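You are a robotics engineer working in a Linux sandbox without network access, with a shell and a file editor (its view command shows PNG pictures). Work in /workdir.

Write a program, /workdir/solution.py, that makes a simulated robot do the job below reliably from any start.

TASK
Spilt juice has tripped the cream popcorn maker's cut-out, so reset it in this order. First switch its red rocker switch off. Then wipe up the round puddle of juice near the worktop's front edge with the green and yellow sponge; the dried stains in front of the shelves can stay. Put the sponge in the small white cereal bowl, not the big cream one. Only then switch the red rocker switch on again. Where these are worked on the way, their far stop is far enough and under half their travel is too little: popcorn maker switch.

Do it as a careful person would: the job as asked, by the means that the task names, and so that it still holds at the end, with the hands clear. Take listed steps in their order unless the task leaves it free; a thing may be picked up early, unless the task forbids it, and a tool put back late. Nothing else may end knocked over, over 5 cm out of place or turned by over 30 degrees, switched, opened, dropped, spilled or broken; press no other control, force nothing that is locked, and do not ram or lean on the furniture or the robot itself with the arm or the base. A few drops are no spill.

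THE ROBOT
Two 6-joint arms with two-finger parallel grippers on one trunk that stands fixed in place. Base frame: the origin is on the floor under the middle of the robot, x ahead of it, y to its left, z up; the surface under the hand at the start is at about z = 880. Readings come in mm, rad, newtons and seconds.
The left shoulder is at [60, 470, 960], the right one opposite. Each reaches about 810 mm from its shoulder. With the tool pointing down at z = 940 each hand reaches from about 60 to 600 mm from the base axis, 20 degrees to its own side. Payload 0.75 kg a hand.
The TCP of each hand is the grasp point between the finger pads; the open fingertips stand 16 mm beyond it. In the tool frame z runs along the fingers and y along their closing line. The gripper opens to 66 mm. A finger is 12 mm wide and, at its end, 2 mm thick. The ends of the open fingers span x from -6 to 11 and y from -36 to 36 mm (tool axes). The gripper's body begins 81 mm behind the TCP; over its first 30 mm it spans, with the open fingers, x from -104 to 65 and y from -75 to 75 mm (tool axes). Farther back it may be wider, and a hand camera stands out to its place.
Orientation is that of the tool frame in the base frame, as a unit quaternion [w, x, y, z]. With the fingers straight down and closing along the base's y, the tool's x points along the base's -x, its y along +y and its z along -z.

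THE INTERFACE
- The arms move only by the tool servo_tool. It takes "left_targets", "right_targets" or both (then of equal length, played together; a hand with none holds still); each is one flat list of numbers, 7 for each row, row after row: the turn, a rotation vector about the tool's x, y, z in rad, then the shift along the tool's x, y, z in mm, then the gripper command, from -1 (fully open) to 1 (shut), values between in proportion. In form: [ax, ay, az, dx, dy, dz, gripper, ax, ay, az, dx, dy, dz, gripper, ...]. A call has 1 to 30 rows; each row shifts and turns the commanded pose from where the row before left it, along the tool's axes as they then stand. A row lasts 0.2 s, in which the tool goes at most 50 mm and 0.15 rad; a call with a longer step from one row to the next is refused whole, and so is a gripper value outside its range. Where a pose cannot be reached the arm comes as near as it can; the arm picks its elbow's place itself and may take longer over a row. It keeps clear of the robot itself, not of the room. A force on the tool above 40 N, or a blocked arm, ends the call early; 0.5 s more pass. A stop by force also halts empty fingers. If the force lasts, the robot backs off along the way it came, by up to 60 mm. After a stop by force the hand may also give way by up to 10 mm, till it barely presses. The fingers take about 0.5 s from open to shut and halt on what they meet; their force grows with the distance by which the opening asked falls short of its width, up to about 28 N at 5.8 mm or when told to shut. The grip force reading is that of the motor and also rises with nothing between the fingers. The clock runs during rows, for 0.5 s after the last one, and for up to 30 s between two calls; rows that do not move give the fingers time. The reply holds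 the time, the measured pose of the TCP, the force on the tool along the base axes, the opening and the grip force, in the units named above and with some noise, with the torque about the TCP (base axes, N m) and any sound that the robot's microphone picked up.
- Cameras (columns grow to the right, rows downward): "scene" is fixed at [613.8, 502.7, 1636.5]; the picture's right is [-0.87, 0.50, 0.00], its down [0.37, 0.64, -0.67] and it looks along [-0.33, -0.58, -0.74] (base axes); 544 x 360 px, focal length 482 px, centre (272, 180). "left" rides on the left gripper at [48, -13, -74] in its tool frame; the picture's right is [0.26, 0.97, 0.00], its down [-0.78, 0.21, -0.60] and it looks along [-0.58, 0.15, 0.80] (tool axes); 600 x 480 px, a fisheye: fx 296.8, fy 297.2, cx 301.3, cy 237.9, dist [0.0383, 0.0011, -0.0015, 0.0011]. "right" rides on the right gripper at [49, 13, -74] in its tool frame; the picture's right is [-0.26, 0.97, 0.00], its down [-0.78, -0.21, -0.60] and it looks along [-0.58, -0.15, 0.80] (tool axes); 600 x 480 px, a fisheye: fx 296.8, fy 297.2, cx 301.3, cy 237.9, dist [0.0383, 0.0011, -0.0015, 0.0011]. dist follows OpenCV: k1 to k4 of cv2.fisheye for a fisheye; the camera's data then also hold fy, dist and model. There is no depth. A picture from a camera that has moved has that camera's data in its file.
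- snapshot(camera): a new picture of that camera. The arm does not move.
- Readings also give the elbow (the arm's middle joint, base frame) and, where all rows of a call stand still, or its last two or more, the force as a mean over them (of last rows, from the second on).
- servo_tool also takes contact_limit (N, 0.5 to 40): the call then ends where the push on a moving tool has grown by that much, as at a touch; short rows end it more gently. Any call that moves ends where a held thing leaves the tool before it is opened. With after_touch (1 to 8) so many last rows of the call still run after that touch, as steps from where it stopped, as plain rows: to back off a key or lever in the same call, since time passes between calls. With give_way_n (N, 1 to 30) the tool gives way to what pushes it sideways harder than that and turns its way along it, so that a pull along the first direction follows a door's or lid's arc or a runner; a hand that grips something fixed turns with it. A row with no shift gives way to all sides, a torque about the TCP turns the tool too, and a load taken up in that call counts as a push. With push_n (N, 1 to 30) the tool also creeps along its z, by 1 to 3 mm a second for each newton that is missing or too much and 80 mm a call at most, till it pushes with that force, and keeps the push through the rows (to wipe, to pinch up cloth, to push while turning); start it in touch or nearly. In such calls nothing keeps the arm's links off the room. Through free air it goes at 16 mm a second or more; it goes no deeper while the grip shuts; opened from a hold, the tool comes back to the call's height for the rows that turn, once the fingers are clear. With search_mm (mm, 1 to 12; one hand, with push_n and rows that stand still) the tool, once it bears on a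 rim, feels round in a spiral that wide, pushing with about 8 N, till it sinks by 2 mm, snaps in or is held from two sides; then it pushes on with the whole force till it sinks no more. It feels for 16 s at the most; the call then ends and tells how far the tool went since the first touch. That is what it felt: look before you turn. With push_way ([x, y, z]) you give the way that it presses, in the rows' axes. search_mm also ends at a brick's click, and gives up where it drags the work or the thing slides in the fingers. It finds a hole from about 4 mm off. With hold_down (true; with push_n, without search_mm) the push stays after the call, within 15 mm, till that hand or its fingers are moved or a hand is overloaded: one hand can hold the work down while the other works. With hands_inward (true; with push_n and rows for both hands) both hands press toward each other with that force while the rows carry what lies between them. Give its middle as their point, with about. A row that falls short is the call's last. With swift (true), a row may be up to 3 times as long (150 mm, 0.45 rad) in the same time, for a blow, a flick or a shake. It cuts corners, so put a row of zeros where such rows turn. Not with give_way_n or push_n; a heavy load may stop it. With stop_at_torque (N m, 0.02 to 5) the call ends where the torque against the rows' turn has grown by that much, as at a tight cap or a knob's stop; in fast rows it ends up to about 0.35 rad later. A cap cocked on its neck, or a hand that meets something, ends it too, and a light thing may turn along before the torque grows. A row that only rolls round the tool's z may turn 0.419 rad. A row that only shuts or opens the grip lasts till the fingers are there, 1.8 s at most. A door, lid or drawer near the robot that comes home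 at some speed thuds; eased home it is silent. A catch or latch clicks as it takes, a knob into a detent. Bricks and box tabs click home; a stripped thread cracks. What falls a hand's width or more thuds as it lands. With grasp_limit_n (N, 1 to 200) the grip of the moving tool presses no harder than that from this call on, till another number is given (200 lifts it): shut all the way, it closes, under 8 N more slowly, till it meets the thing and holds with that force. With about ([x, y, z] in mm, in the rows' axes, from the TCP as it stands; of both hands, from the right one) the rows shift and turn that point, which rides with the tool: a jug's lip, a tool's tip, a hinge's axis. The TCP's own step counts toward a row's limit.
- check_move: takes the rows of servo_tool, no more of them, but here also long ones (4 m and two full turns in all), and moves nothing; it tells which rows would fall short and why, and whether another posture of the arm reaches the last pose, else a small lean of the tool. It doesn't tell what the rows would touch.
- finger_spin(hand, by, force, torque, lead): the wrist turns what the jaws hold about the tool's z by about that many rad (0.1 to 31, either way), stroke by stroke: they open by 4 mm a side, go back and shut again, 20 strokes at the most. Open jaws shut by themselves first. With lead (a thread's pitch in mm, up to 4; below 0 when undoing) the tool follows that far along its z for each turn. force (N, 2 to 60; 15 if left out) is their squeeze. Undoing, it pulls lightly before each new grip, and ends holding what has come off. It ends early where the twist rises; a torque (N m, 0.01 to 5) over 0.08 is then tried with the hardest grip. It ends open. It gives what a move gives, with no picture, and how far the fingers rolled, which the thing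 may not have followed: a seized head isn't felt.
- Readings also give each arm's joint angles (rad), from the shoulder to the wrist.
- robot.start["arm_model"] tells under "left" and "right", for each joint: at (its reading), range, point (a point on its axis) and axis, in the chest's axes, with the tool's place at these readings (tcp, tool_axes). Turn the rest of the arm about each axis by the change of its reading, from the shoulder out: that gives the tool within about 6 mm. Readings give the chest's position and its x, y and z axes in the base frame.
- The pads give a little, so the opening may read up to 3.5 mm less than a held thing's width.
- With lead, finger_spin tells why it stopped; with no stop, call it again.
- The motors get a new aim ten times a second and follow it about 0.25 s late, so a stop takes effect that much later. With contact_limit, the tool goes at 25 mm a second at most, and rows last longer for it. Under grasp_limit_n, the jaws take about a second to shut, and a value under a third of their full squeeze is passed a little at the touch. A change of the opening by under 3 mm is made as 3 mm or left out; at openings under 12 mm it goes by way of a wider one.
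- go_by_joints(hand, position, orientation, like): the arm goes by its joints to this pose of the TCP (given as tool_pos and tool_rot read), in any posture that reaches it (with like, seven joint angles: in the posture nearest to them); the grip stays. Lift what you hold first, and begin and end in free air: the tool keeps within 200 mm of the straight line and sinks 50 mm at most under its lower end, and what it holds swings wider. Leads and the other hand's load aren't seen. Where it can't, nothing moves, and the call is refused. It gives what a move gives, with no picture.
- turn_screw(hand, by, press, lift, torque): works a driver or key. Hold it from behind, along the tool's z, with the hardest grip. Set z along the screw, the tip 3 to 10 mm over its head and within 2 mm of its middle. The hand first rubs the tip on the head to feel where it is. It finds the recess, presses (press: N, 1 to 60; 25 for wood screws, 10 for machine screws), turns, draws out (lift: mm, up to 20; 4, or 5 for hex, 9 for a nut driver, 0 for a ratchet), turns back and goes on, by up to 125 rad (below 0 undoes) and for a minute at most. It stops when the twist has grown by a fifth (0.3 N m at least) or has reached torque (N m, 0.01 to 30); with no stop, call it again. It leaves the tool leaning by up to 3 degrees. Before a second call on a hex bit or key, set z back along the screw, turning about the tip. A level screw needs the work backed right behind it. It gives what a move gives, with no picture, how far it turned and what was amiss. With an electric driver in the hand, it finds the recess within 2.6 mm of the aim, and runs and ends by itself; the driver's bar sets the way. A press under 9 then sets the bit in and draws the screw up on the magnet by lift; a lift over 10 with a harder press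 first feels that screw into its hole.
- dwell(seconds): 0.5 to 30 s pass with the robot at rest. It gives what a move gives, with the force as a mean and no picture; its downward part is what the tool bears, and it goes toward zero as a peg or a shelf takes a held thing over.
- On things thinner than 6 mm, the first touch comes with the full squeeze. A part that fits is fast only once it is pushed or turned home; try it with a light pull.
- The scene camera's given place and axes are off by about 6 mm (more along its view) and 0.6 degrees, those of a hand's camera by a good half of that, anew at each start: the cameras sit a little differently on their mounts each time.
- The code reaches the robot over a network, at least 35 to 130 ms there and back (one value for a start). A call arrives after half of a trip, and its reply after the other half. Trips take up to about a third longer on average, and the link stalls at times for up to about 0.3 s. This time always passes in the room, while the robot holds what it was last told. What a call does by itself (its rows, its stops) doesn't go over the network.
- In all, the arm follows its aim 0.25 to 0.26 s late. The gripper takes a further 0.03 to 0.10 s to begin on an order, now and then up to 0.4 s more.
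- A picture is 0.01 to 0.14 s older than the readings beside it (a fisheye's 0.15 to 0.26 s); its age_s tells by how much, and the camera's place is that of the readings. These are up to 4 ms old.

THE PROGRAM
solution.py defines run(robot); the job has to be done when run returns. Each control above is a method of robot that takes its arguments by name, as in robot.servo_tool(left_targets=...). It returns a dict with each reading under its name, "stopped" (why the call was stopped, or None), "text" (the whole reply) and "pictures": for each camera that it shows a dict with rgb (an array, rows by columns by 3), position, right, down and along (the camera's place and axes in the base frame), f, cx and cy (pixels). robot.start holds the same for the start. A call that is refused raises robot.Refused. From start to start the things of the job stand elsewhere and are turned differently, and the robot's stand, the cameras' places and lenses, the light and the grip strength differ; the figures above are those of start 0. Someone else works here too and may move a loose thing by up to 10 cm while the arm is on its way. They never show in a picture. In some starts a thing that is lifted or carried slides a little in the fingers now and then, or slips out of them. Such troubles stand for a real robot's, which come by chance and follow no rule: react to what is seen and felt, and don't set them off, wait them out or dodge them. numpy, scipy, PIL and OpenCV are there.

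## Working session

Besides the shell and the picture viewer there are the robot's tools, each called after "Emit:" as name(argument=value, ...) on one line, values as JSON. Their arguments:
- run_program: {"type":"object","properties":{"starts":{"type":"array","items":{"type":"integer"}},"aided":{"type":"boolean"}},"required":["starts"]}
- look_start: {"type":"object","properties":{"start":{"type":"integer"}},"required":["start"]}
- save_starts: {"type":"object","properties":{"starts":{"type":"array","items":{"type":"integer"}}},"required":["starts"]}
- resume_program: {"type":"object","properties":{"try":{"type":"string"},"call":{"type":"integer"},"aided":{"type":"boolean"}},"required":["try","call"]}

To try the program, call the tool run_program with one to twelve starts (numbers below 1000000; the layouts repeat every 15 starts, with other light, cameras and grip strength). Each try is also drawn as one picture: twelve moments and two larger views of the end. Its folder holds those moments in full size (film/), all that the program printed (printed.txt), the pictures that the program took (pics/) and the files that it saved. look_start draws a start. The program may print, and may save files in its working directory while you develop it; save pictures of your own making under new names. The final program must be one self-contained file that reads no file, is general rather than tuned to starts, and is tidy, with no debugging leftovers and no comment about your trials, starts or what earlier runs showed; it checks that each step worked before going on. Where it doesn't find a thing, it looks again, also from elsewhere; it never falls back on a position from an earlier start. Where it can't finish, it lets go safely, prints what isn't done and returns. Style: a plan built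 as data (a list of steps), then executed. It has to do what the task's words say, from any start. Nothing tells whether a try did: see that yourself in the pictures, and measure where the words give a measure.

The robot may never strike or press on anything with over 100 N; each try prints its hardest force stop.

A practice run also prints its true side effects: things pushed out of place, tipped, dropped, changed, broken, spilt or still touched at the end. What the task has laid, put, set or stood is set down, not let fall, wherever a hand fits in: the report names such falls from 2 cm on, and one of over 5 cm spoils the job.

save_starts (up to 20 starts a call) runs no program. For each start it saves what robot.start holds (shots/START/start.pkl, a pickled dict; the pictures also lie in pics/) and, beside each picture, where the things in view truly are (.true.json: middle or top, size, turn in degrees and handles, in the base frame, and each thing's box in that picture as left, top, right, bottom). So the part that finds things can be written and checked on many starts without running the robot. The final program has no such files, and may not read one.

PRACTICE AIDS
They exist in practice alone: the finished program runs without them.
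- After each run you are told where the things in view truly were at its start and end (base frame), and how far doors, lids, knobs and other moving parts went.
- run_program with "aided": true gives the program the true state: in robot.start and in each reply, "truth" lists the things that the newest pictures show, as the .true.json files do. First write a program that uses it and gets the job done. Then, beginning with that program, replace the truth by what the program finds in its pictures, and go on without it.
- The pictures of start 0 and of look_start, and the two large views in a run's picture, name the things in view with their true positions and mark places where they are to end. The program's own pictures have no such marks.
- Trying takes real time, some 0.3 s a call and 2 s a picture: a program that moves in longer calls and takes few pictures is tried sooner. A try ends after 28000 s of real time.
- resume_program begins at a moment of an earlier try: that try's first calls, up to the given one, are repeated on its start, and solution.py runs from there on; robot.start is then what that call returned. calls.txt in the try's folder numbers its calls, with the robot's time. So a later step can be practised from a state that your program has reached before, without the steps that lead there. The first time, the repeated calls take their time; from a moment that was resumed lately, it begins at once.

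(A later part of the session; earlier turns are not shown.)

```bash
cd /workdir/w; cat build.sh; wc -l src/*; cat src/p1_view.py
```

```text
#!/bin/bash
cd /workdir/w/src; cat p[0-9]_*.py > ../../solution.py; for f in "$@"; do cat $f.py >> ../../solution.py; done; python3 -m py_compile ../../solution.py && wc -l ../../solution.py
   52 src/dev.py
  131 src/p1_view.py
  288 src/p2_find.py
  153 src/p3_arm.py
  378 src/p4_job.py
   41 src/p5_plan.py
   34 src/x_id.py
   57 src/x_press.py
 1134 total
import itertools
from collections import namedtuple

import cv2
import numpy as np
from scipy.optimize import least_squares
from scipy.spatial.transform import Rotation

UP = np.array([0.0, 0.0, 1.0])


def turn(rotvec):
    return Rotation.from_rotvec(rotvec).as_matrix()


def unit(v):
    return v / np.linalg.norm(v, axis=-1, keepdims=True)


def heading(yaw):
    return np.array([np.cos(yaw), np.sin(yaw), 0.0])


class View:
    """One picture, with its camera's lens and place.

    The camera may truly be turned about `hinge` by some `doubt` radians.
    """

    def __init__(self, picture):
        self.raw = picture["rgb"].astype(np.float32)
        self.pos = np.array(picture["position"], float)
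        axes = np.array([picture["right"], picture["down"], picture["along"]], float).T
        self.axes = Rotation.from_matrix(axes).as_matrix()
        self.focal = np.array([picture["f"], picture.get("fy", picture["f"])])
        self.centre = np.array([picture["cx"], picture["cy"]])
        self.dist = picture["dist"] if picture.get("model") == "fisheye" else None
        self.hinge, self.doubt = self.pos, 0.003
        self.rgb = self._balanced()
        self.grey = self.rgb.mean(axis=2)

    def _balanced(self):
        """Scales the colours so that the grey worktop reads about (1, 1, 1)."""
        pixels = cv2.blur(self.raw, (5, 5))[::4, ::4].reshape(-1, 3)
        level = pixels.mean(axis=1)
        plain = (level > 0.5 * np.percentile(level, 85)) & (np.ptp(pixels, axis=1) < 0.3 * level)
        return self.raw / np.median(pixels[plain] if plain.any() else pixels + 1, axis=0)

    def _stretch(self, angle):
        return 1 + sum(k * angle ** (2 * i + 2) for i, k in enumerate(self.dist))

    def project(self, points):
        q = (np.asarray(points, float) - self.pos) @ self.axes
        if self.dist is None:
            return q[..., :2] / np.maximum(q[..., 2:], 1e-3) * self.focal + self.centre
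        radius = np.maximum(np.linalg.norm(q[..., :2], axis=-1, keepdims=True), 1e-9)
        angle = np.arctan2(radius, q[..., 2:])
        return q[..., :2] / radius * angle * self._stretch(angle) * self.focal + self.centre

    def rays(self, pixels):
        xy = (np.asarray(pixels, float) - self.centre) / self.focal
        radius = np.maximum(np.linalg.norm(xy, axis=-1, keepdims=True), 1e-9)
        angle = np.arctan(radius)
        if self.dist is not None:
            for _ in range(10):
                angle = radius / self._stretch(angle)
        return np.concatenate([xy / radius * np.sin(angle), np.cos(angle)], axis=-1) @ self.axes.T

    def on_level(self, pixels, z):
        """Where the pixels' rays meet the level plane at height z."""
        rays = self.rays(pixels)
        return self.pos + rays * (z - self.pos[2]) / np.minimum(rays[..., 2:], -1e-3)

    def sample(self, image, pixels):
        """The image's values at these pixels; NaN outside the picture."""
        flat = np.clip(pixels, -1e4, 1e4).astype(np.float32).reshape(-1, pixels.shape[-2], 2)
        values = cv2.remap(image.astype(np.float32), flat, None, cv2.INTER_LINEAR,
                           borderMode=cv2.BORDER_CONSTANT, borderValue=(np.nan,) * 4)
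        return values.reshape(pixels.shape[:-1] + image.shape[2:])


def fit_outline(view, parts, start, spread, reaches, spots=None):
    """Fits a model's outlines, and the camera's lean, to the edges in the picture.

    Each part is (image, least step, outline): the image falls off across that
    outline, and outline(parameters) gives points on it and, beside each, a point
    a little outside. `spots` is (pixels, points(parameters)) for marks already found.
    Returns the parameters, the turn that takes the base frame to what the camera
    makes of it, and the share of each outline that lies on an edge.
    """
    start, spread = np.r_[start, 0.0, 0.0], np.r_[spread, view.doubt, view.doubt]

    def pixels_of(model, p):
        return view.project(view.hinge + (np.array(model(p[:-2])) - view.hinge) @ turn([p[-2], p[-1], 0]).T)

    def misfits(p):
        return [((pixels_of(outline, p)[0] - edges) * normals).sum(axis=1) for outline, edges, normals in found]

    def cost(p):
        off = np.nan_to_num(np.concatenate([[0.0], *misfits(p)])) / slack
        marks = 2 * (pixels_of(spots[1], p) - spots[0]).ravel() if spots else []
        return np.r_[0.5 * np.sign(off) * np.sqrt(np.log1p(off ** 2)), marks, (p - start) / spread]

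    best = start
    for reach in reaches:
        found, slack = [], max(0.7, reach / 3)
        for image, least_step, outline in parts if reach else []:
            pixels, beside = pixels_of(outline, best)
            normals = edge_normals(pixels, beside - pixels)
            found.append((outline, nearest_edges(view, image, pixels, normals, reach, least_step), normals))
        best = least_squares(cost, best, x_scale=spread, max_nfev=25).x
    return best[:-2], turn([best[-2], best[-1], 0]), [float(np.mean(np.abs(m) < 1.5)) for m in misfits(best)]


def nearest_edges(view, image, pixels, normals, reach, least_step):
    """Where the image falls off most within `reach` along each normal; NaN where it doesn't."""
    offsets = np.arange(-reach - 1.5, reach + 1.6, 0.25)
    profile = view.sample(image, pixels[:, None] + normals[:, None] * offsets[:, None])
    fall, offsets = np.nan_to_num(profile[:, :-12] - profile[:, 12:]), offsets[6:-6]
    top, peak = fall.max(axis=1), offsets[fall.argmax(axis=1)]
    weight = np.maximum(fall - 0.6 * top[:, None], 1e-9) * (np.abs(offsets - peak[:, None]) < 2.5)
    shift = np.where(top > least_step, weight @ offsets / weight.sum(axis=1), np.nan)
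    return pixels + normals * shift[:, None]


def edge_normals(pixels, outward):
    """Unit normals of a chain of pixels, on the side that `outward` points to."""
    ahead, behind = np.roll(pixels, -1, axis=0) - pixels, pixels - np.roll(pixels, 1, axis=0)
    nearer = np.linalg.norm(ahead, axis=1) < np.linalg.norm(behind, axis=1)
    normals = unit(np.where(nearer[:, None], ahead, behind)[:, ::-1] * [1, -1] + 1e-9)
    return normals * np.sign((normals * outward).sum(axis=1, keepdims=True))
```

```bash
cd /workdir/w; cat src/p2_find.py
```

```text
# --------------------------------------------------------------------------- the things

WORKTOP = 880.0
AREA = np.array([[160.0, -460.0], [800.0, 460.0]])     # the part of the worktop within the arms' reach
CELL = 2.0                                             # grain of the top-down maps

SPONGE = np.array([90.0, 60.0, 32.0])
SPONGE_CORNER, SCOURER = 6.0, 8.0
BOWL_RADIUS, BOWL_HEIGHT = 75.0, 68.0
TIP_NEAR, TIP_FAR, TIP_END = 9.3, -0.4, 16.0           # a fingertip's corners (tool x) and end (tool z)
OPENING = 66.0
SWITCH_HEIGHT = 51.0
ROCKER_TILT, MARK = np.radians(12), 7.5                # tilt at either stop; the O's and I's distance from the middle
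ROCKER = np.array([27.7, 17.9, 7.0])                   # length, width, and its face's distance from the pivot
BEZEL = np.array([34.8, 24.6, 8.0, 3.2])               # length, width, depth, and its face's distance from the pivot


def top_down(view, image, z):
    """The image as a map of the level plane at height z; NaN where it shows nothing."""
    x, y = np.meshgrid(*[np.arange(lo, hi, CELL) for lo, hi in AREA.T], indexing="ij")
    points = np.stack([x, y, np.full_like(x, z)], axis=-1)
    values = view.sample(image, view.project(points))
    rays = unit(points - view.pos)
    values[(rays @ view.axes[:, 2] < 0.45) | (rays[..., 2] > -0.12)] = np.nan
    return values, points


def robot_mask(view):
    """Black parts of the picture: the fingers, the arms and the lens's rim."""
    smooth = cv2.GaussianBlur(view.rgb, (0, 0), 1.5)
    black = (smooth.max(axis=2) < 0.36) & (np.ptp(smooth, axis=2) < 0.05 + 0.2 * smooth.mean(axis=2))
    black = cv2.morphologyEx(black.astype(np.uint8), cv2.MORPH_OPEN, np.ones((5, 5)))
    return cv2.dilate(black, np.ones((7, 7))) > 0


def unhidden(view, image):
    return np.where(robot_mask(view), np.nan, image)


def greenness(view):
    red, green, blue = cv2.split(cv2.GaussianBlur(view.rgb, (0, 0), 0.6))
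    return np.clip((green - np.maximum(red, blue)) / (green + 0.08) / 0.25, 0, 1)


def yellowness(view):
    red, green, blue = cv2.split(cv2.GaussianBlur(view.rgb, (0, 0), 0.6))
    yellow = np.clip(((green - blue) / (green + 0.08) - 0.15) / 0.3, 0, 1)
    return yellow * np.clip((0.17 - np.abs(np.log((red + 0.02) / (green + 0.02)) - 0.05)) / 0.06 + 1, 0, 1)


def fingertip_outline(camera_side):
    """The open fingertips' outline in the tool frame, as the hand's camera sees it."""
    points, beside = [], []
    for side in (-1, 1):
        upper, lower = (0.39, 0.18) if side == camera_side else (0.31, 0.22)
        near, far = (np.array([x, side * OPENING / 2, TIP_END]) for x in (TIP_NEAR, TIP_FAR))
        for start, along, out in ((near, [16 * upper, 0, -16], [1, 0, 0]), (near, far - near, [0, 0, 1]),
                                  (far, [-16 * lower, 0, -16], [-1, 0, 0])):
            edge = start + np.outer(np.linspace(0.15, 0.85, 10), along)
            points.append(edge)
            beside.append(edge + 0.5 * np.array(out))
    return np.concatenate(points), np.concatenate(beside)


def find_fingertips(view, tcp, attitude):
    """How far (tool axes) the open fingertips appear from where the readings put them, or None."""
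    points, beside = fingertip_outline(np.sign((view.pos - tcp) @ attitude[:, 1]))

    def outline(shift):
        return tcp + (points + shift) @ attitude.T, tcp + (beside + shift) @ attitude.T

    dark = -np.clip(cv2.GaussianBlur(view.rgb.max(axis=2), (0, 0), 0.6), 0.15, 1.0)
    pixels, outer = (view.project(p) for p in outline(np.zeros(3)))
    normals = edge_normals(pixels, outer - pixels)
    shifts = np.array(list(itertools.product(np.arange(-12, 12.1, 1.5), repeat=3)))
    tries = view.project(outline(shifts[:, None])[0])
    contrast = view.sample(dark, tries - 3 * normals) - view.sample(dark, tries + 3 * normals)
    start = shifts[np.clip(np.nan_to_num(contrast), -0.4, 0.4).mean(axis=1).argmax()]
    shift, _, (share,) = fit_outline(view, [(dark, 0.1, outline)], start, [5, 5, 5], (5, 3, 2))
    return shift if share > 0.7 else None


def rounded_rectangle(length, width, radius, count=96):
    """Points round a rectangle with round corners, and their outward normals."""
    half = np.array([length, width]) / 2 - radius
    corners = half * np.array([[1, 1], [-1, 1], [-1, -1], [1, -1], [1, 1]])
    angles = [np.linspace(i, i + 1, 9) * np.pi / 2 for i in range(4)] + [np.array([2 * np.pi])]
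    chain = np.concatenate([c + radius * np.c_[np.cos(a), np.sin(a)] for c, a in zip(corners, angles)])
    run = np.r_[0, np.cumsum(np.linalg.norm(np.diff(chain, axis=0), axis=1))]
    at = np.linspace(0, run[-1], count, endpoint=False)
    points = np.c_[np.interp(at, run, chain[:, 0]), np.interp(at, run, chain[:, 1])]
    normals = unit(points - np.clip(points, -half, half))
    return np.c_[points, np.zeros(count)], np.c_[normals, np.zeros(count)]


def slab_outline(view, rim, normals, face, axes, depth):
    """The outline of a slab with this face (its z points out of the face), as the camera sees it."""
    points, outward = face + rim @ axes.T, normals @ axes.T
    side_seen = ((view.pos - points) * outward).sum(axis=1) > 0
    points = points - np.outer(side_seen * depth, axes[:, 2])
    return points, points + 0.5 * np.where(side_seen[:, None], -axes[:, 2], outward)


def match_sponge(view, colour, z):
    """The place and turn at which a sponge-sized patch of this colour fits the level z best."""
    values, points = top_down(view, unhidden(view, 2 * colour - 1), z)
    values = np.nan_to_num(values)
    u, v = np.meshgrid(*[np.arange(-34, 35) * CELL] * 2, indexing="ij")
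    best = (-np.inf, None, None)
    for yaw in np.radians(np.arange(0, 180, 6)):
        out = np.maximum(np.abs(u * np.cos(yaw) + v * np.sin(yaw)) - SPONGE[0] / 2,
                         np.abs(v * np.cos(yaw) - u * np.sin(yaw)) - SPONGE[1] / 2)
        inner, ring = (out < 0).astype(np.float32), ((out > 0) & (out < 12)).astype(np.float32)
        score = (cv2.filter2D(values, -1, inner) - 1.5 * cv2.filter2D(np.maximum(values, 0), -1, ring)) / inner.sum()
        at = np.unravel_index(score.argmax(), score.shape)
        best = max(best, (score[at], points[at], yaw), key=lambda b: b[0])
    return best


def find_sponge(view):
    """The sponge lying flat, either side up: its top's middle, its yaw and the camera's lean; or None."""
    rim, normals = rounded_rectangle(SPONGE[0], SPONGE[1], SPONGE_CORNER)
    red, green, blue = cv2.split(cv2.GaussianBlur(view.rgb, (0, 0), 0.7))
    for colour, tint, depth in ((greenness(view), green - red, SCOURER),
                                (yellowness(view), red - blue, SPONGE[2] - SCOURER)):
        score, top, yaw = match_sponge(view, colour, WORKTOP + SPONGE[2])
        if score < 0.25:
            continue

        def outline(p):
            return slab_outline(view, rim, normals, p[:3], turn(p[3] * UP), depth)

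        reach = np.clip(3000 / np.linalg.norm(top - view.pos), 5, 30)
        p, lean, (share,) = fit_outline(view, [(unhidden(view, tint), 0.05, outline)], [*top, yaw],
                                        [30, 30, 3, 0.3], (reach, reach / 2, 4, 2, 2))
        if share > 0.45:
            return {"top": p[:3], "yaw": p[3], "lean": lean, "share": share}
    return None


def juice_map(view):
    """A top-down map of the worktop: 1 where it is juice-coloured, 0 where not, NaN where unseen."""
    red, green, blue = cv2.split(cv2.GaussianBlur(view.rgb, (0, 0), 0.8) + 0.02)
    warm, pale = np.log(red / green), np.log(green / blue)
    juice = (warm > 0.1) & (pale > 0.13) & (pale > 0.5 * warm) & (pale < 2.8 * warm) & (red > 0.5)
    return top_down(view, unhidden(view, juice.astype(np.float32)), WORKTOP)


def find_puddle(view):
    """The fullest round, even, bright patch of juice colour on the bare worktop, or None."""
    juice, points = juice_map(view)
    colours, _ = top_down(view, cv2.GaussianBlur(view.rgb, (0, 0), 1.0), WORKTOP)
    bare = (np.ptp(colours, axis=2) < 0.2 * colours.mean(axis=2)) & (colours.mean(axis=2) > 0.45)
    disc = cv2.getStructuringElement(cv2.MORPH_ELLIPSE, (7, 7))
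    mask = cv2.morphologyEx((juice > 0.5).astype(np.uint8), cv2.MORPH_CLOSE, disc)
    count, labels = cv2.connectedComponents(cv2.morphologyEx(mask, cv2.MORPH_OPEN, disc))
    found = []
    for label in range(1, count):
        patch = (labels == label).astype(np.uint8)
        ring = cv2.dilate(patch, disc, iterations=3) > cv2.dilate(patch, disc)
        spots, red = points[patch > 0], colours[patch > 0][:, 0]
        area = len(spots) * CELL ** 2
        if not 1200 < area < 8000 or np.nanmedian(red) < 0.85 or np.nanstd(red) > 0.1 * np.nanmean(red):
            continue
        radius = np.linalg.norm(spots - spots.mean(axis=0), axis=1).max()
        roundness = area / (np.pi * radius ** 2)
        if roundness > 0.5 and bare[ring].mean() > 0.6:
            found.append({"middle": spots.mean(axis=0), "radius": radius, "score": area * roundness,
                          "whole": bare[ring].mean() > 0.95})
    return max(found, key=lambda f: f["score"], default=None)


def whiteness(view):
    smooth = cv2.GaussianBlur(view.rgb, (0, 0), 1.5)
    colourless = np.ptp(smooth, axis=2) < 0.14 * smooth.mean(axis=2)
    burnt_out = cv2.GaussianBlur(view.raw, (0, 0), 1.5).min(axis=2) > 244
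    return np.maximum(np.clip((smooth.mean(axis=2) - 0.9) / 0.3, 0, 1) * colourless, burnt_out)


def find_bowl(view):
    """The middle of the small white bowl's rim and the share of the rim that is seen; or None."""
    z = WORKTOP + BOWL_HEIGHT
    white, points = top_down(view, unhidden(view, whiteness(view) - 0.4), z)
    grey = unhidden(view, np.where(np.ptp(view.rgb, axis=2) > 0.3 * view.grey + 0.05, np.nan, view.grey))
    slope = np.nan_to_num(np.gradient(cv2.GaussianBlur(top_down(view, grey, z)[0], (5, 5), 1.0)))
    slope = slope / (np.linalg.norm(slope, axis=0) + 0.02)
    u, v = np.meshgrid(*[np.arange(-48, 49) * CELL] * 2, indexing="ij")
    radius = np.hypot(u, v) + 1e-6
    inner = (radius < BOWL_RADIUS - 5) / (radius < BOWL_RADIUS - 5).sum()
    ring = np.exp(-0.5 * ((radius - BOWL_RADIUS) / 3) ** 2)
    ring *= 1.5 / ring.sum()
    score = (cv2.filter2D(np.nan_to_num(white), -1, inner) - cv2.filter2D(slope[0], -1, ring * u / radius)
             - cv2.filter2D(slope[1], -1, ring * v / radius))
    guess = points[np.unravel_index(score.argmax(), score.shape)]
    circle = np.array([heading(a) for a in np.linspace(0, 2 * np.pi, 90, endpoint=False)])

    def outline(p):
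        return p[:3] + p[3] * circle, p[:3] + (p[3] + 0.5) * circle

    reach = np.clip(2500 / np.linalg.norm(guess - view.pos), 3, 16)
    p, _, (share,) = fit_outline(view, [(grey, 0.04, outline)], [*guess, BOWL_RADIUS], [30, 30, 2, 1],
                                 (reach, reach / 2, 2, 2))
    sure = share > 0.7 or (share > 0.45 and score.max() > 0.7)
    return {"rim": p[:3], "share": share} if sure and abs(p[3] - BOWL_RADIUS) < 7 else None


def rocker_axes(yaw, tilt):
    """Up along the rocker's face, across it and out of it; the switch is pressed along `yaw`."""
    return turn(yaw * UP) @ turn([0, tilt, 0]) @ np.array([[0, 0, -1], [0, 1, 0], [1, 0, 0]], float)


def red_patches(view):
    """Rocker-sized red patches at about the switch's height, the likeliest first: (place, contour)."""
    red, green, blue = cv2.split(cv2.GaussianBlur(view.rgb, (0, 0), 0.7))
    mask = ((red > 1.8 * green) & (red > 1.8 * blue) & (red > 0.25)).astype(np.uint8)
    found = []
    for contour in cv2.findContours(cv2.morphologyEx(mask, cv2.MORPH_CLOSE, np.ones((3, 3))),
                                    cv2.RETR_EXTERNAL, cv2.CHAIN_APPROX_NONE)[0]:
        rays = view.rays(contour[:, 0])
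        ray = unit(rays.mean(axis=0))
        width = np.ptp(rays @ unit(np.cross(ray, UP)))
        if len(contour) < 12 or width < 1e-3:
            continue
        distance = 1.15 * ROCKER[1] / width
        if ray[2] < -0.45:
            by_size, distance = distance, (WORKTOP + SWITCH_HEIGHT - view.pos[2]) / ray[2]
            misfit = abs(np.log(by_size / distance)) / 0.5
        else:
            misfit = abs(view.pos[2] + ray[2] * distance - WORKTOP - SWITCH_HEIGHT) / (15 + 0.15 * distance)
        place = view.pos + ray * distance
        if misfit < 1 and np.all(place[:2] > AREA[0]) and np.all(place[:2] < AREA[1]):
            found.append((misfit, place, contour))
    return [(place, contour) for _, place, contour in sorted(found, key=lambda f: f[0])]


def rocker_marks(view, contour):
    """The pixels of the white O (below) and I (above) on a red patch, or None."""
    face = cv2.fillConvexPoly(np.zeros(view.grey.shape, np.uint8), cv2.convexHull(contour), 1)
    face = cv2.erode(face, np.ones((3, 3))) > 0
    blue = cv2.GaussianBlur(view.rgb[..., 2], (0, 0), 0.6)
    if face.sum() < 60:
        return None
    dull, bright = np.percentile(blue[face], [40, 98])
    count, _, stats, middles = cv2.connectedComponentsWithStats((face & (blue > 0.6 * dull + 0.4 * bright)).astype(np.uint8))
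    compact = [i for i in range(1, count) if stats[i, 2] < 2.0 * stats[i, 3] and stats[i, 4] > 0.01 * face.sum()]
    marks = middles[sorted(compact, key=lambda i: -stats[i, 4])[:2]]
    return marks[np.argsort(view.rays(marks)[:, 2])] if len(marks) == 2 else None


def beyond_upper_mark(contour, marks):
    """How much red shows beyond the I, in O-to-I distances. Seen from above it is more when the I end sticks out."""
    span = marks[1] - marks[0]
    along, across = ((contour[:, 0] - marks[1]) @ np.array([span, [-span[1], span[0]]]).T / (span @ span)).T
    return along[np.abs(across) < 0.15].max(initial=0)


def find_switch(view, yaw=0.0):
    """From close by: the rocker's pivot, the yaw along which it is pressed and, from above, whether it is on; or None."""
    red, green, _ = cv2.split(cv2.GaussianBlur(view.rgb, (0, 0), 0.5))
    bezel_rim, rocker_rim = rounded_rectangle(*BEZEL[:2], 3.0, 48), rounded_rectangle(*ROCKER[:2], 1.5, 48)

    def bezel(p):
        axes = rocker_axes(p[3], 0)
        return slab_outline(view, *bezel_rim, p[:3] + axes @ [1.0, 0, BEZEL[3]], axes, BEZEL[2])

    def rocker(p):
        axes = rocker_axes(p[3], p[4])
        depth = ROCKER[2] - BEZEL[3] - rocker_rim[0][:, 0] * np.tan(p[4])
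        return slab_outline(view, *rocker_rim, p[:3] + ROCKER[2] * axes[:, 2], axes, depth)

    def marks(p):
        return p[:3] + np.array([[-MARK, 0, ROCKER[2]], [MARK, 0, ROCKER[2]]]) @ rocker_axes(p[3], p[4]).T

    for place, contour in red_patches(view):
        pixels = rocker_marks(view, contour)
        if pixels is None:
            continue
        fits = []
        for tilt in (-ROCKER_TILT, ROCKER_TILT):
            start = [*(place + ROCKER[2] * heading(yaw))[:2], WORKTOP + SWITCH_HEIGHT, yaw, tilt]
            fits.append(fit_outline(view, [(-red, 0.12, bezel), (red - green, 0.12, rocker)], start,
                                    [30, 30, 2, 0.25, 0.15], (0, 5, 3, 2, 2), (pixels, marks)))
        p, lean, shares = max(fits, key=lambda f: sum(f[2]))
        if min(shares) > 0.55:
            return {"pivot": p[:3], "yaw": p[3], "lean": lean, "on": beyond_upper_mark(contour, pixels) < 0.69}
    return None
```

```bash
cd /workdir/w; cat src/p3_arm.py
```

```text
# --------------------------------------------------------------------------- the arms

OPEN, SHUT = -1.0, 1.0
STILL = np.zeros(6)
GRIP_FORCE = 9.0
SLACK = 0.05                                           # the angle by which friction lets the shoulder trail, both ways
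LEAST_GAP = 10.0                                       # fingers that shut further hold nothing
WRIST = 200.0                                          # from the wrist's centre to the TCP
STRETCH = 598.0                                        # the farthest that the wrist is sent from the shoulder
PADS = np.array([4.5, 0.0, 4.0])                       # middle of the part of the pads that holds the sponge
HAND = np.array([                                      # the hand as balls: x, y, z, radius (tool frame)
    [4, 35, 8, 8], [4, -35, 8, 8], [4, 42, -15, 15], [4, -42, -15, 15],
    [14, 48, -42, 17], [14, -48, -42, 17], [-8, 48, -42, 17], [-8, -48, -42, 17],
    [0, 48, -95, 34], [0, -48, -95, 34], [0, 0, -100, 38], [0, 0, -150, 38], [0, 0, -200, 45],
    [52, 0, -76, 20], [-88, 0, -120, 36]], float)


class Setback(Exception):
    """Something went wrong that another try may put right."""


def attitude(yaw, tilt):
    """The fingers pointing down, then swung by `tilt` toward the heading `yaw`; they close across it."""
    return turn(yaw * UP) @ turn([0, -tilt, 0]) @ np.diag([-1.0, 1.0, -1.0])


def wrapped(angle):
    return (angle + np.pi) % (2 * np.pi) - np.pi


def clearance(balls, posts):
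    """The least gap between balls (x, y, z, radius) and upright posts (x, y, top, radius)."""
    balls, posts = np.asarray(balls)[:, None], np.asarray(posts)[None]
    aside = np.linalg.norm(balls[..., :2] - posts[..., :2], axis=2) - posts[..., 3]
    above = balls[..., 2] - posts[..., 2]
    apart = np.hypot(np.maximum(aside, 0), np.maximum(above, 0)) + np.minimum(np.maximum(aside, above), 0)
    return (apart - balls[..., 3]).min()


def hand_balls(tcp, axes):
    return np.c_[tcp + HAND[:, :3] @ axes.T, HAND[:, 3]]


def line(start, end, pace):
    """Poses on the straight way, at most `pace` mm apart, with a soft start and end."""
    shift, twist = end[0] - start[0], Rotation.from_matrix(start[1].T @ end[1]).as_rotvec()
    count = int(np.ceil(max(np.linalg.norm(shift) / pace, np.linalg.norm(twist) / 0.11, 1)))
    return [(start[0] + share * shift, start[1] @ turn(share * twist)) for share in np.r_[(np.arange(count) + 0.5) / count, 1]]


class Arm:
    """One arm with its gripper and camera. Moves go from the measured pose, so each mends the last one's error."""

    def __init__(self, robot, side):
        self.robot, self.side = robot, side
        self.sign = 1.0 if side == "left" else -1.0
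        self.shoulder = np.array([60.0, self.sign * 470.0, 960.0])
        self.grip = OPEN
        self.mount_error = None                        # of the camera, in the tool frame
        self.lean = np.eye(3)                          # takes the hand's true attitude to the one read
        self.hold = None                               # yaw and tilt with which the sponge is held
        self._read(robot.start)

    def _read(self, reply):
        self.tcp = np.array(reply[f"{self.side}_tool_pos"], float)
        self.axes = Rotation.from_quat(np.roll(reply[f"{self.side}_tool_rot"], -1)).as_matrix()
        self.gap = reply[f"{self.side}_finger_gap"]

    def bearing(self, place):
        return np.arctan2(place[1] - self.shoulder[1], place[0] - self.shoulder[0])

    def spare_reach(self, tcp, axes):
        return STRETCH - np.linalg.norm(tcp - WRIST * axes[:, 2] - self.shoulder)

    def within_reach(self, tcp, axes):
        """The TCP drawn back, at the same height, as far as the arm needs."""
        wrist = tcp - WRIST * axes[:, 2] - self.shoulder
        beyond = np.hypot(*wrist[:2]) - np.sqrt(STRETCH ** 2 - wrist[2] ** 2)
        return tcp - max(beyond, 0) * unit(wrist * [1, 1, 0])

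    def send(self, rows, **options):
        for first in range(0, len(rows), 30):
            flat = [float(value) for row in rows[first:first + 30] for value in (*row, self.grip)]
            reply = self.robot.servo_tool(**{f"{self.side}_targets": flat}, **options)
            self._read(reply)
            if reply["stopped"]:
                break
        if self.hold and self.gap < LEAST_GAP:
            self.hold = None
            raise Setback("the sponge slipped out of the fingers")
        if reply["stopped"]:
            raise Setback(f"the {self.side} arm {reply['stopped']}")

    def raised(self, pose, share):
        """The pose with the whole arm swung up about the shoulder by this share of the joint's slack."""
        tcp, axes = pose
        swing = turn(share * SLACK * unit(np.cross(tcp - WRIST * axes[:, 2] - self.shoulder, UP)))
        return self.shoulder + swing @ (tcp - self.shoulder), swing @ axes

    def go_through(self, poses):
        """Passes through the poses a little high and then lets down, so that the sticky shoulder never leaves it low."""
        path = [(self.tcp, self.axes), *poses]
        path = [path[0], *(self.raised(pose, 1) for pose in path), *(self.raised(path[-1], s) for s in (0.6, 0.25, 0))]
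        self.send([np.r_[Rotation.from_matrix(axes.T @ next_axes).as_rotvec(), (next_tcp - tcp) @ axes]
                   for (tcp, axes), (next_tcp, next_axes) in zip(path, path[1:])])

    def move(self, tcp, axes=None, pace=28.0):
        axes = self.axes if axes is None else axes
        self.go_through(line((self.tcp, self.axes), (self.within_reach(np.asarray(tcp, float), axes), axes), pace))

    def settle(self, tcp, axes, within=3.0, pace=28.0):
        """Moves, and moves again while the soft joints leave the tool off its aim."""
        for _ in range(4):
            self.move(tcp, axes, pace)
            if np.linalg.norm(self.within_reach(tcp, axes) - self.tcp) < within:
                return

    def run_up(self, tcp, axes, way):
        """Backs off and comes in along `way`, so that the joints' friction always ends up on the same side."""
        back = (tcp - 25 * way, axes)
        self.go_through([*line((self.tcp, self.axes), back, 15), *line(back, (tcp, axes), 9)])

    def set_grip(self, grip):
        self.grip = grip
        self.send([STILL] * 3, grasp_limit_n=GRIP_FORCE)

    def look(self):
        """A picture from the hand's camera, placed by where the fingertips truly are."""
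        self._read(self.robot.dwell(seconds=0.5))
        view = View(self.robot.snapshot(camera=self.side)["pictures"][self.side])
        if self.mount_error is None and self.gap > OPENING - 1:
            self.mount_error = find_fingertips(view, self.tcp, self.axes)
        if self.mount_error is not None:
            view.pos = view.pos - self.axes @ self.mount_error
        view.hinge, view.doubt = self.tcp, 0.06
        return view

    def point_at(self, place, distance, yaw, tilt):
        axes = attitude(yaw, tilt)
        self.move(place - distance * axes[:, 2], axes)

    def park(self):
        """Goes up and back to the arm's own side, looking at the middle of the worktop."""
        if self.tcp[2] < WORKTOP + 130:
            self.move([*self.tcp[:2], WORKTOP + 150])
        axes = attitude(-self.sign * np.radians(35), np.radians(25))
        if self.sign * self.tcp[1] > 400:
            lane = attitude(0.0, np.radians(10))
            self.move([220, self.tcp[1], WORKTOP + 240], lane)
            self.move([220, self.sign * 340, WORKTOP + 240], lane)
        self.move([290, self.sign * 240, WORKTOP + 240], axes)
```

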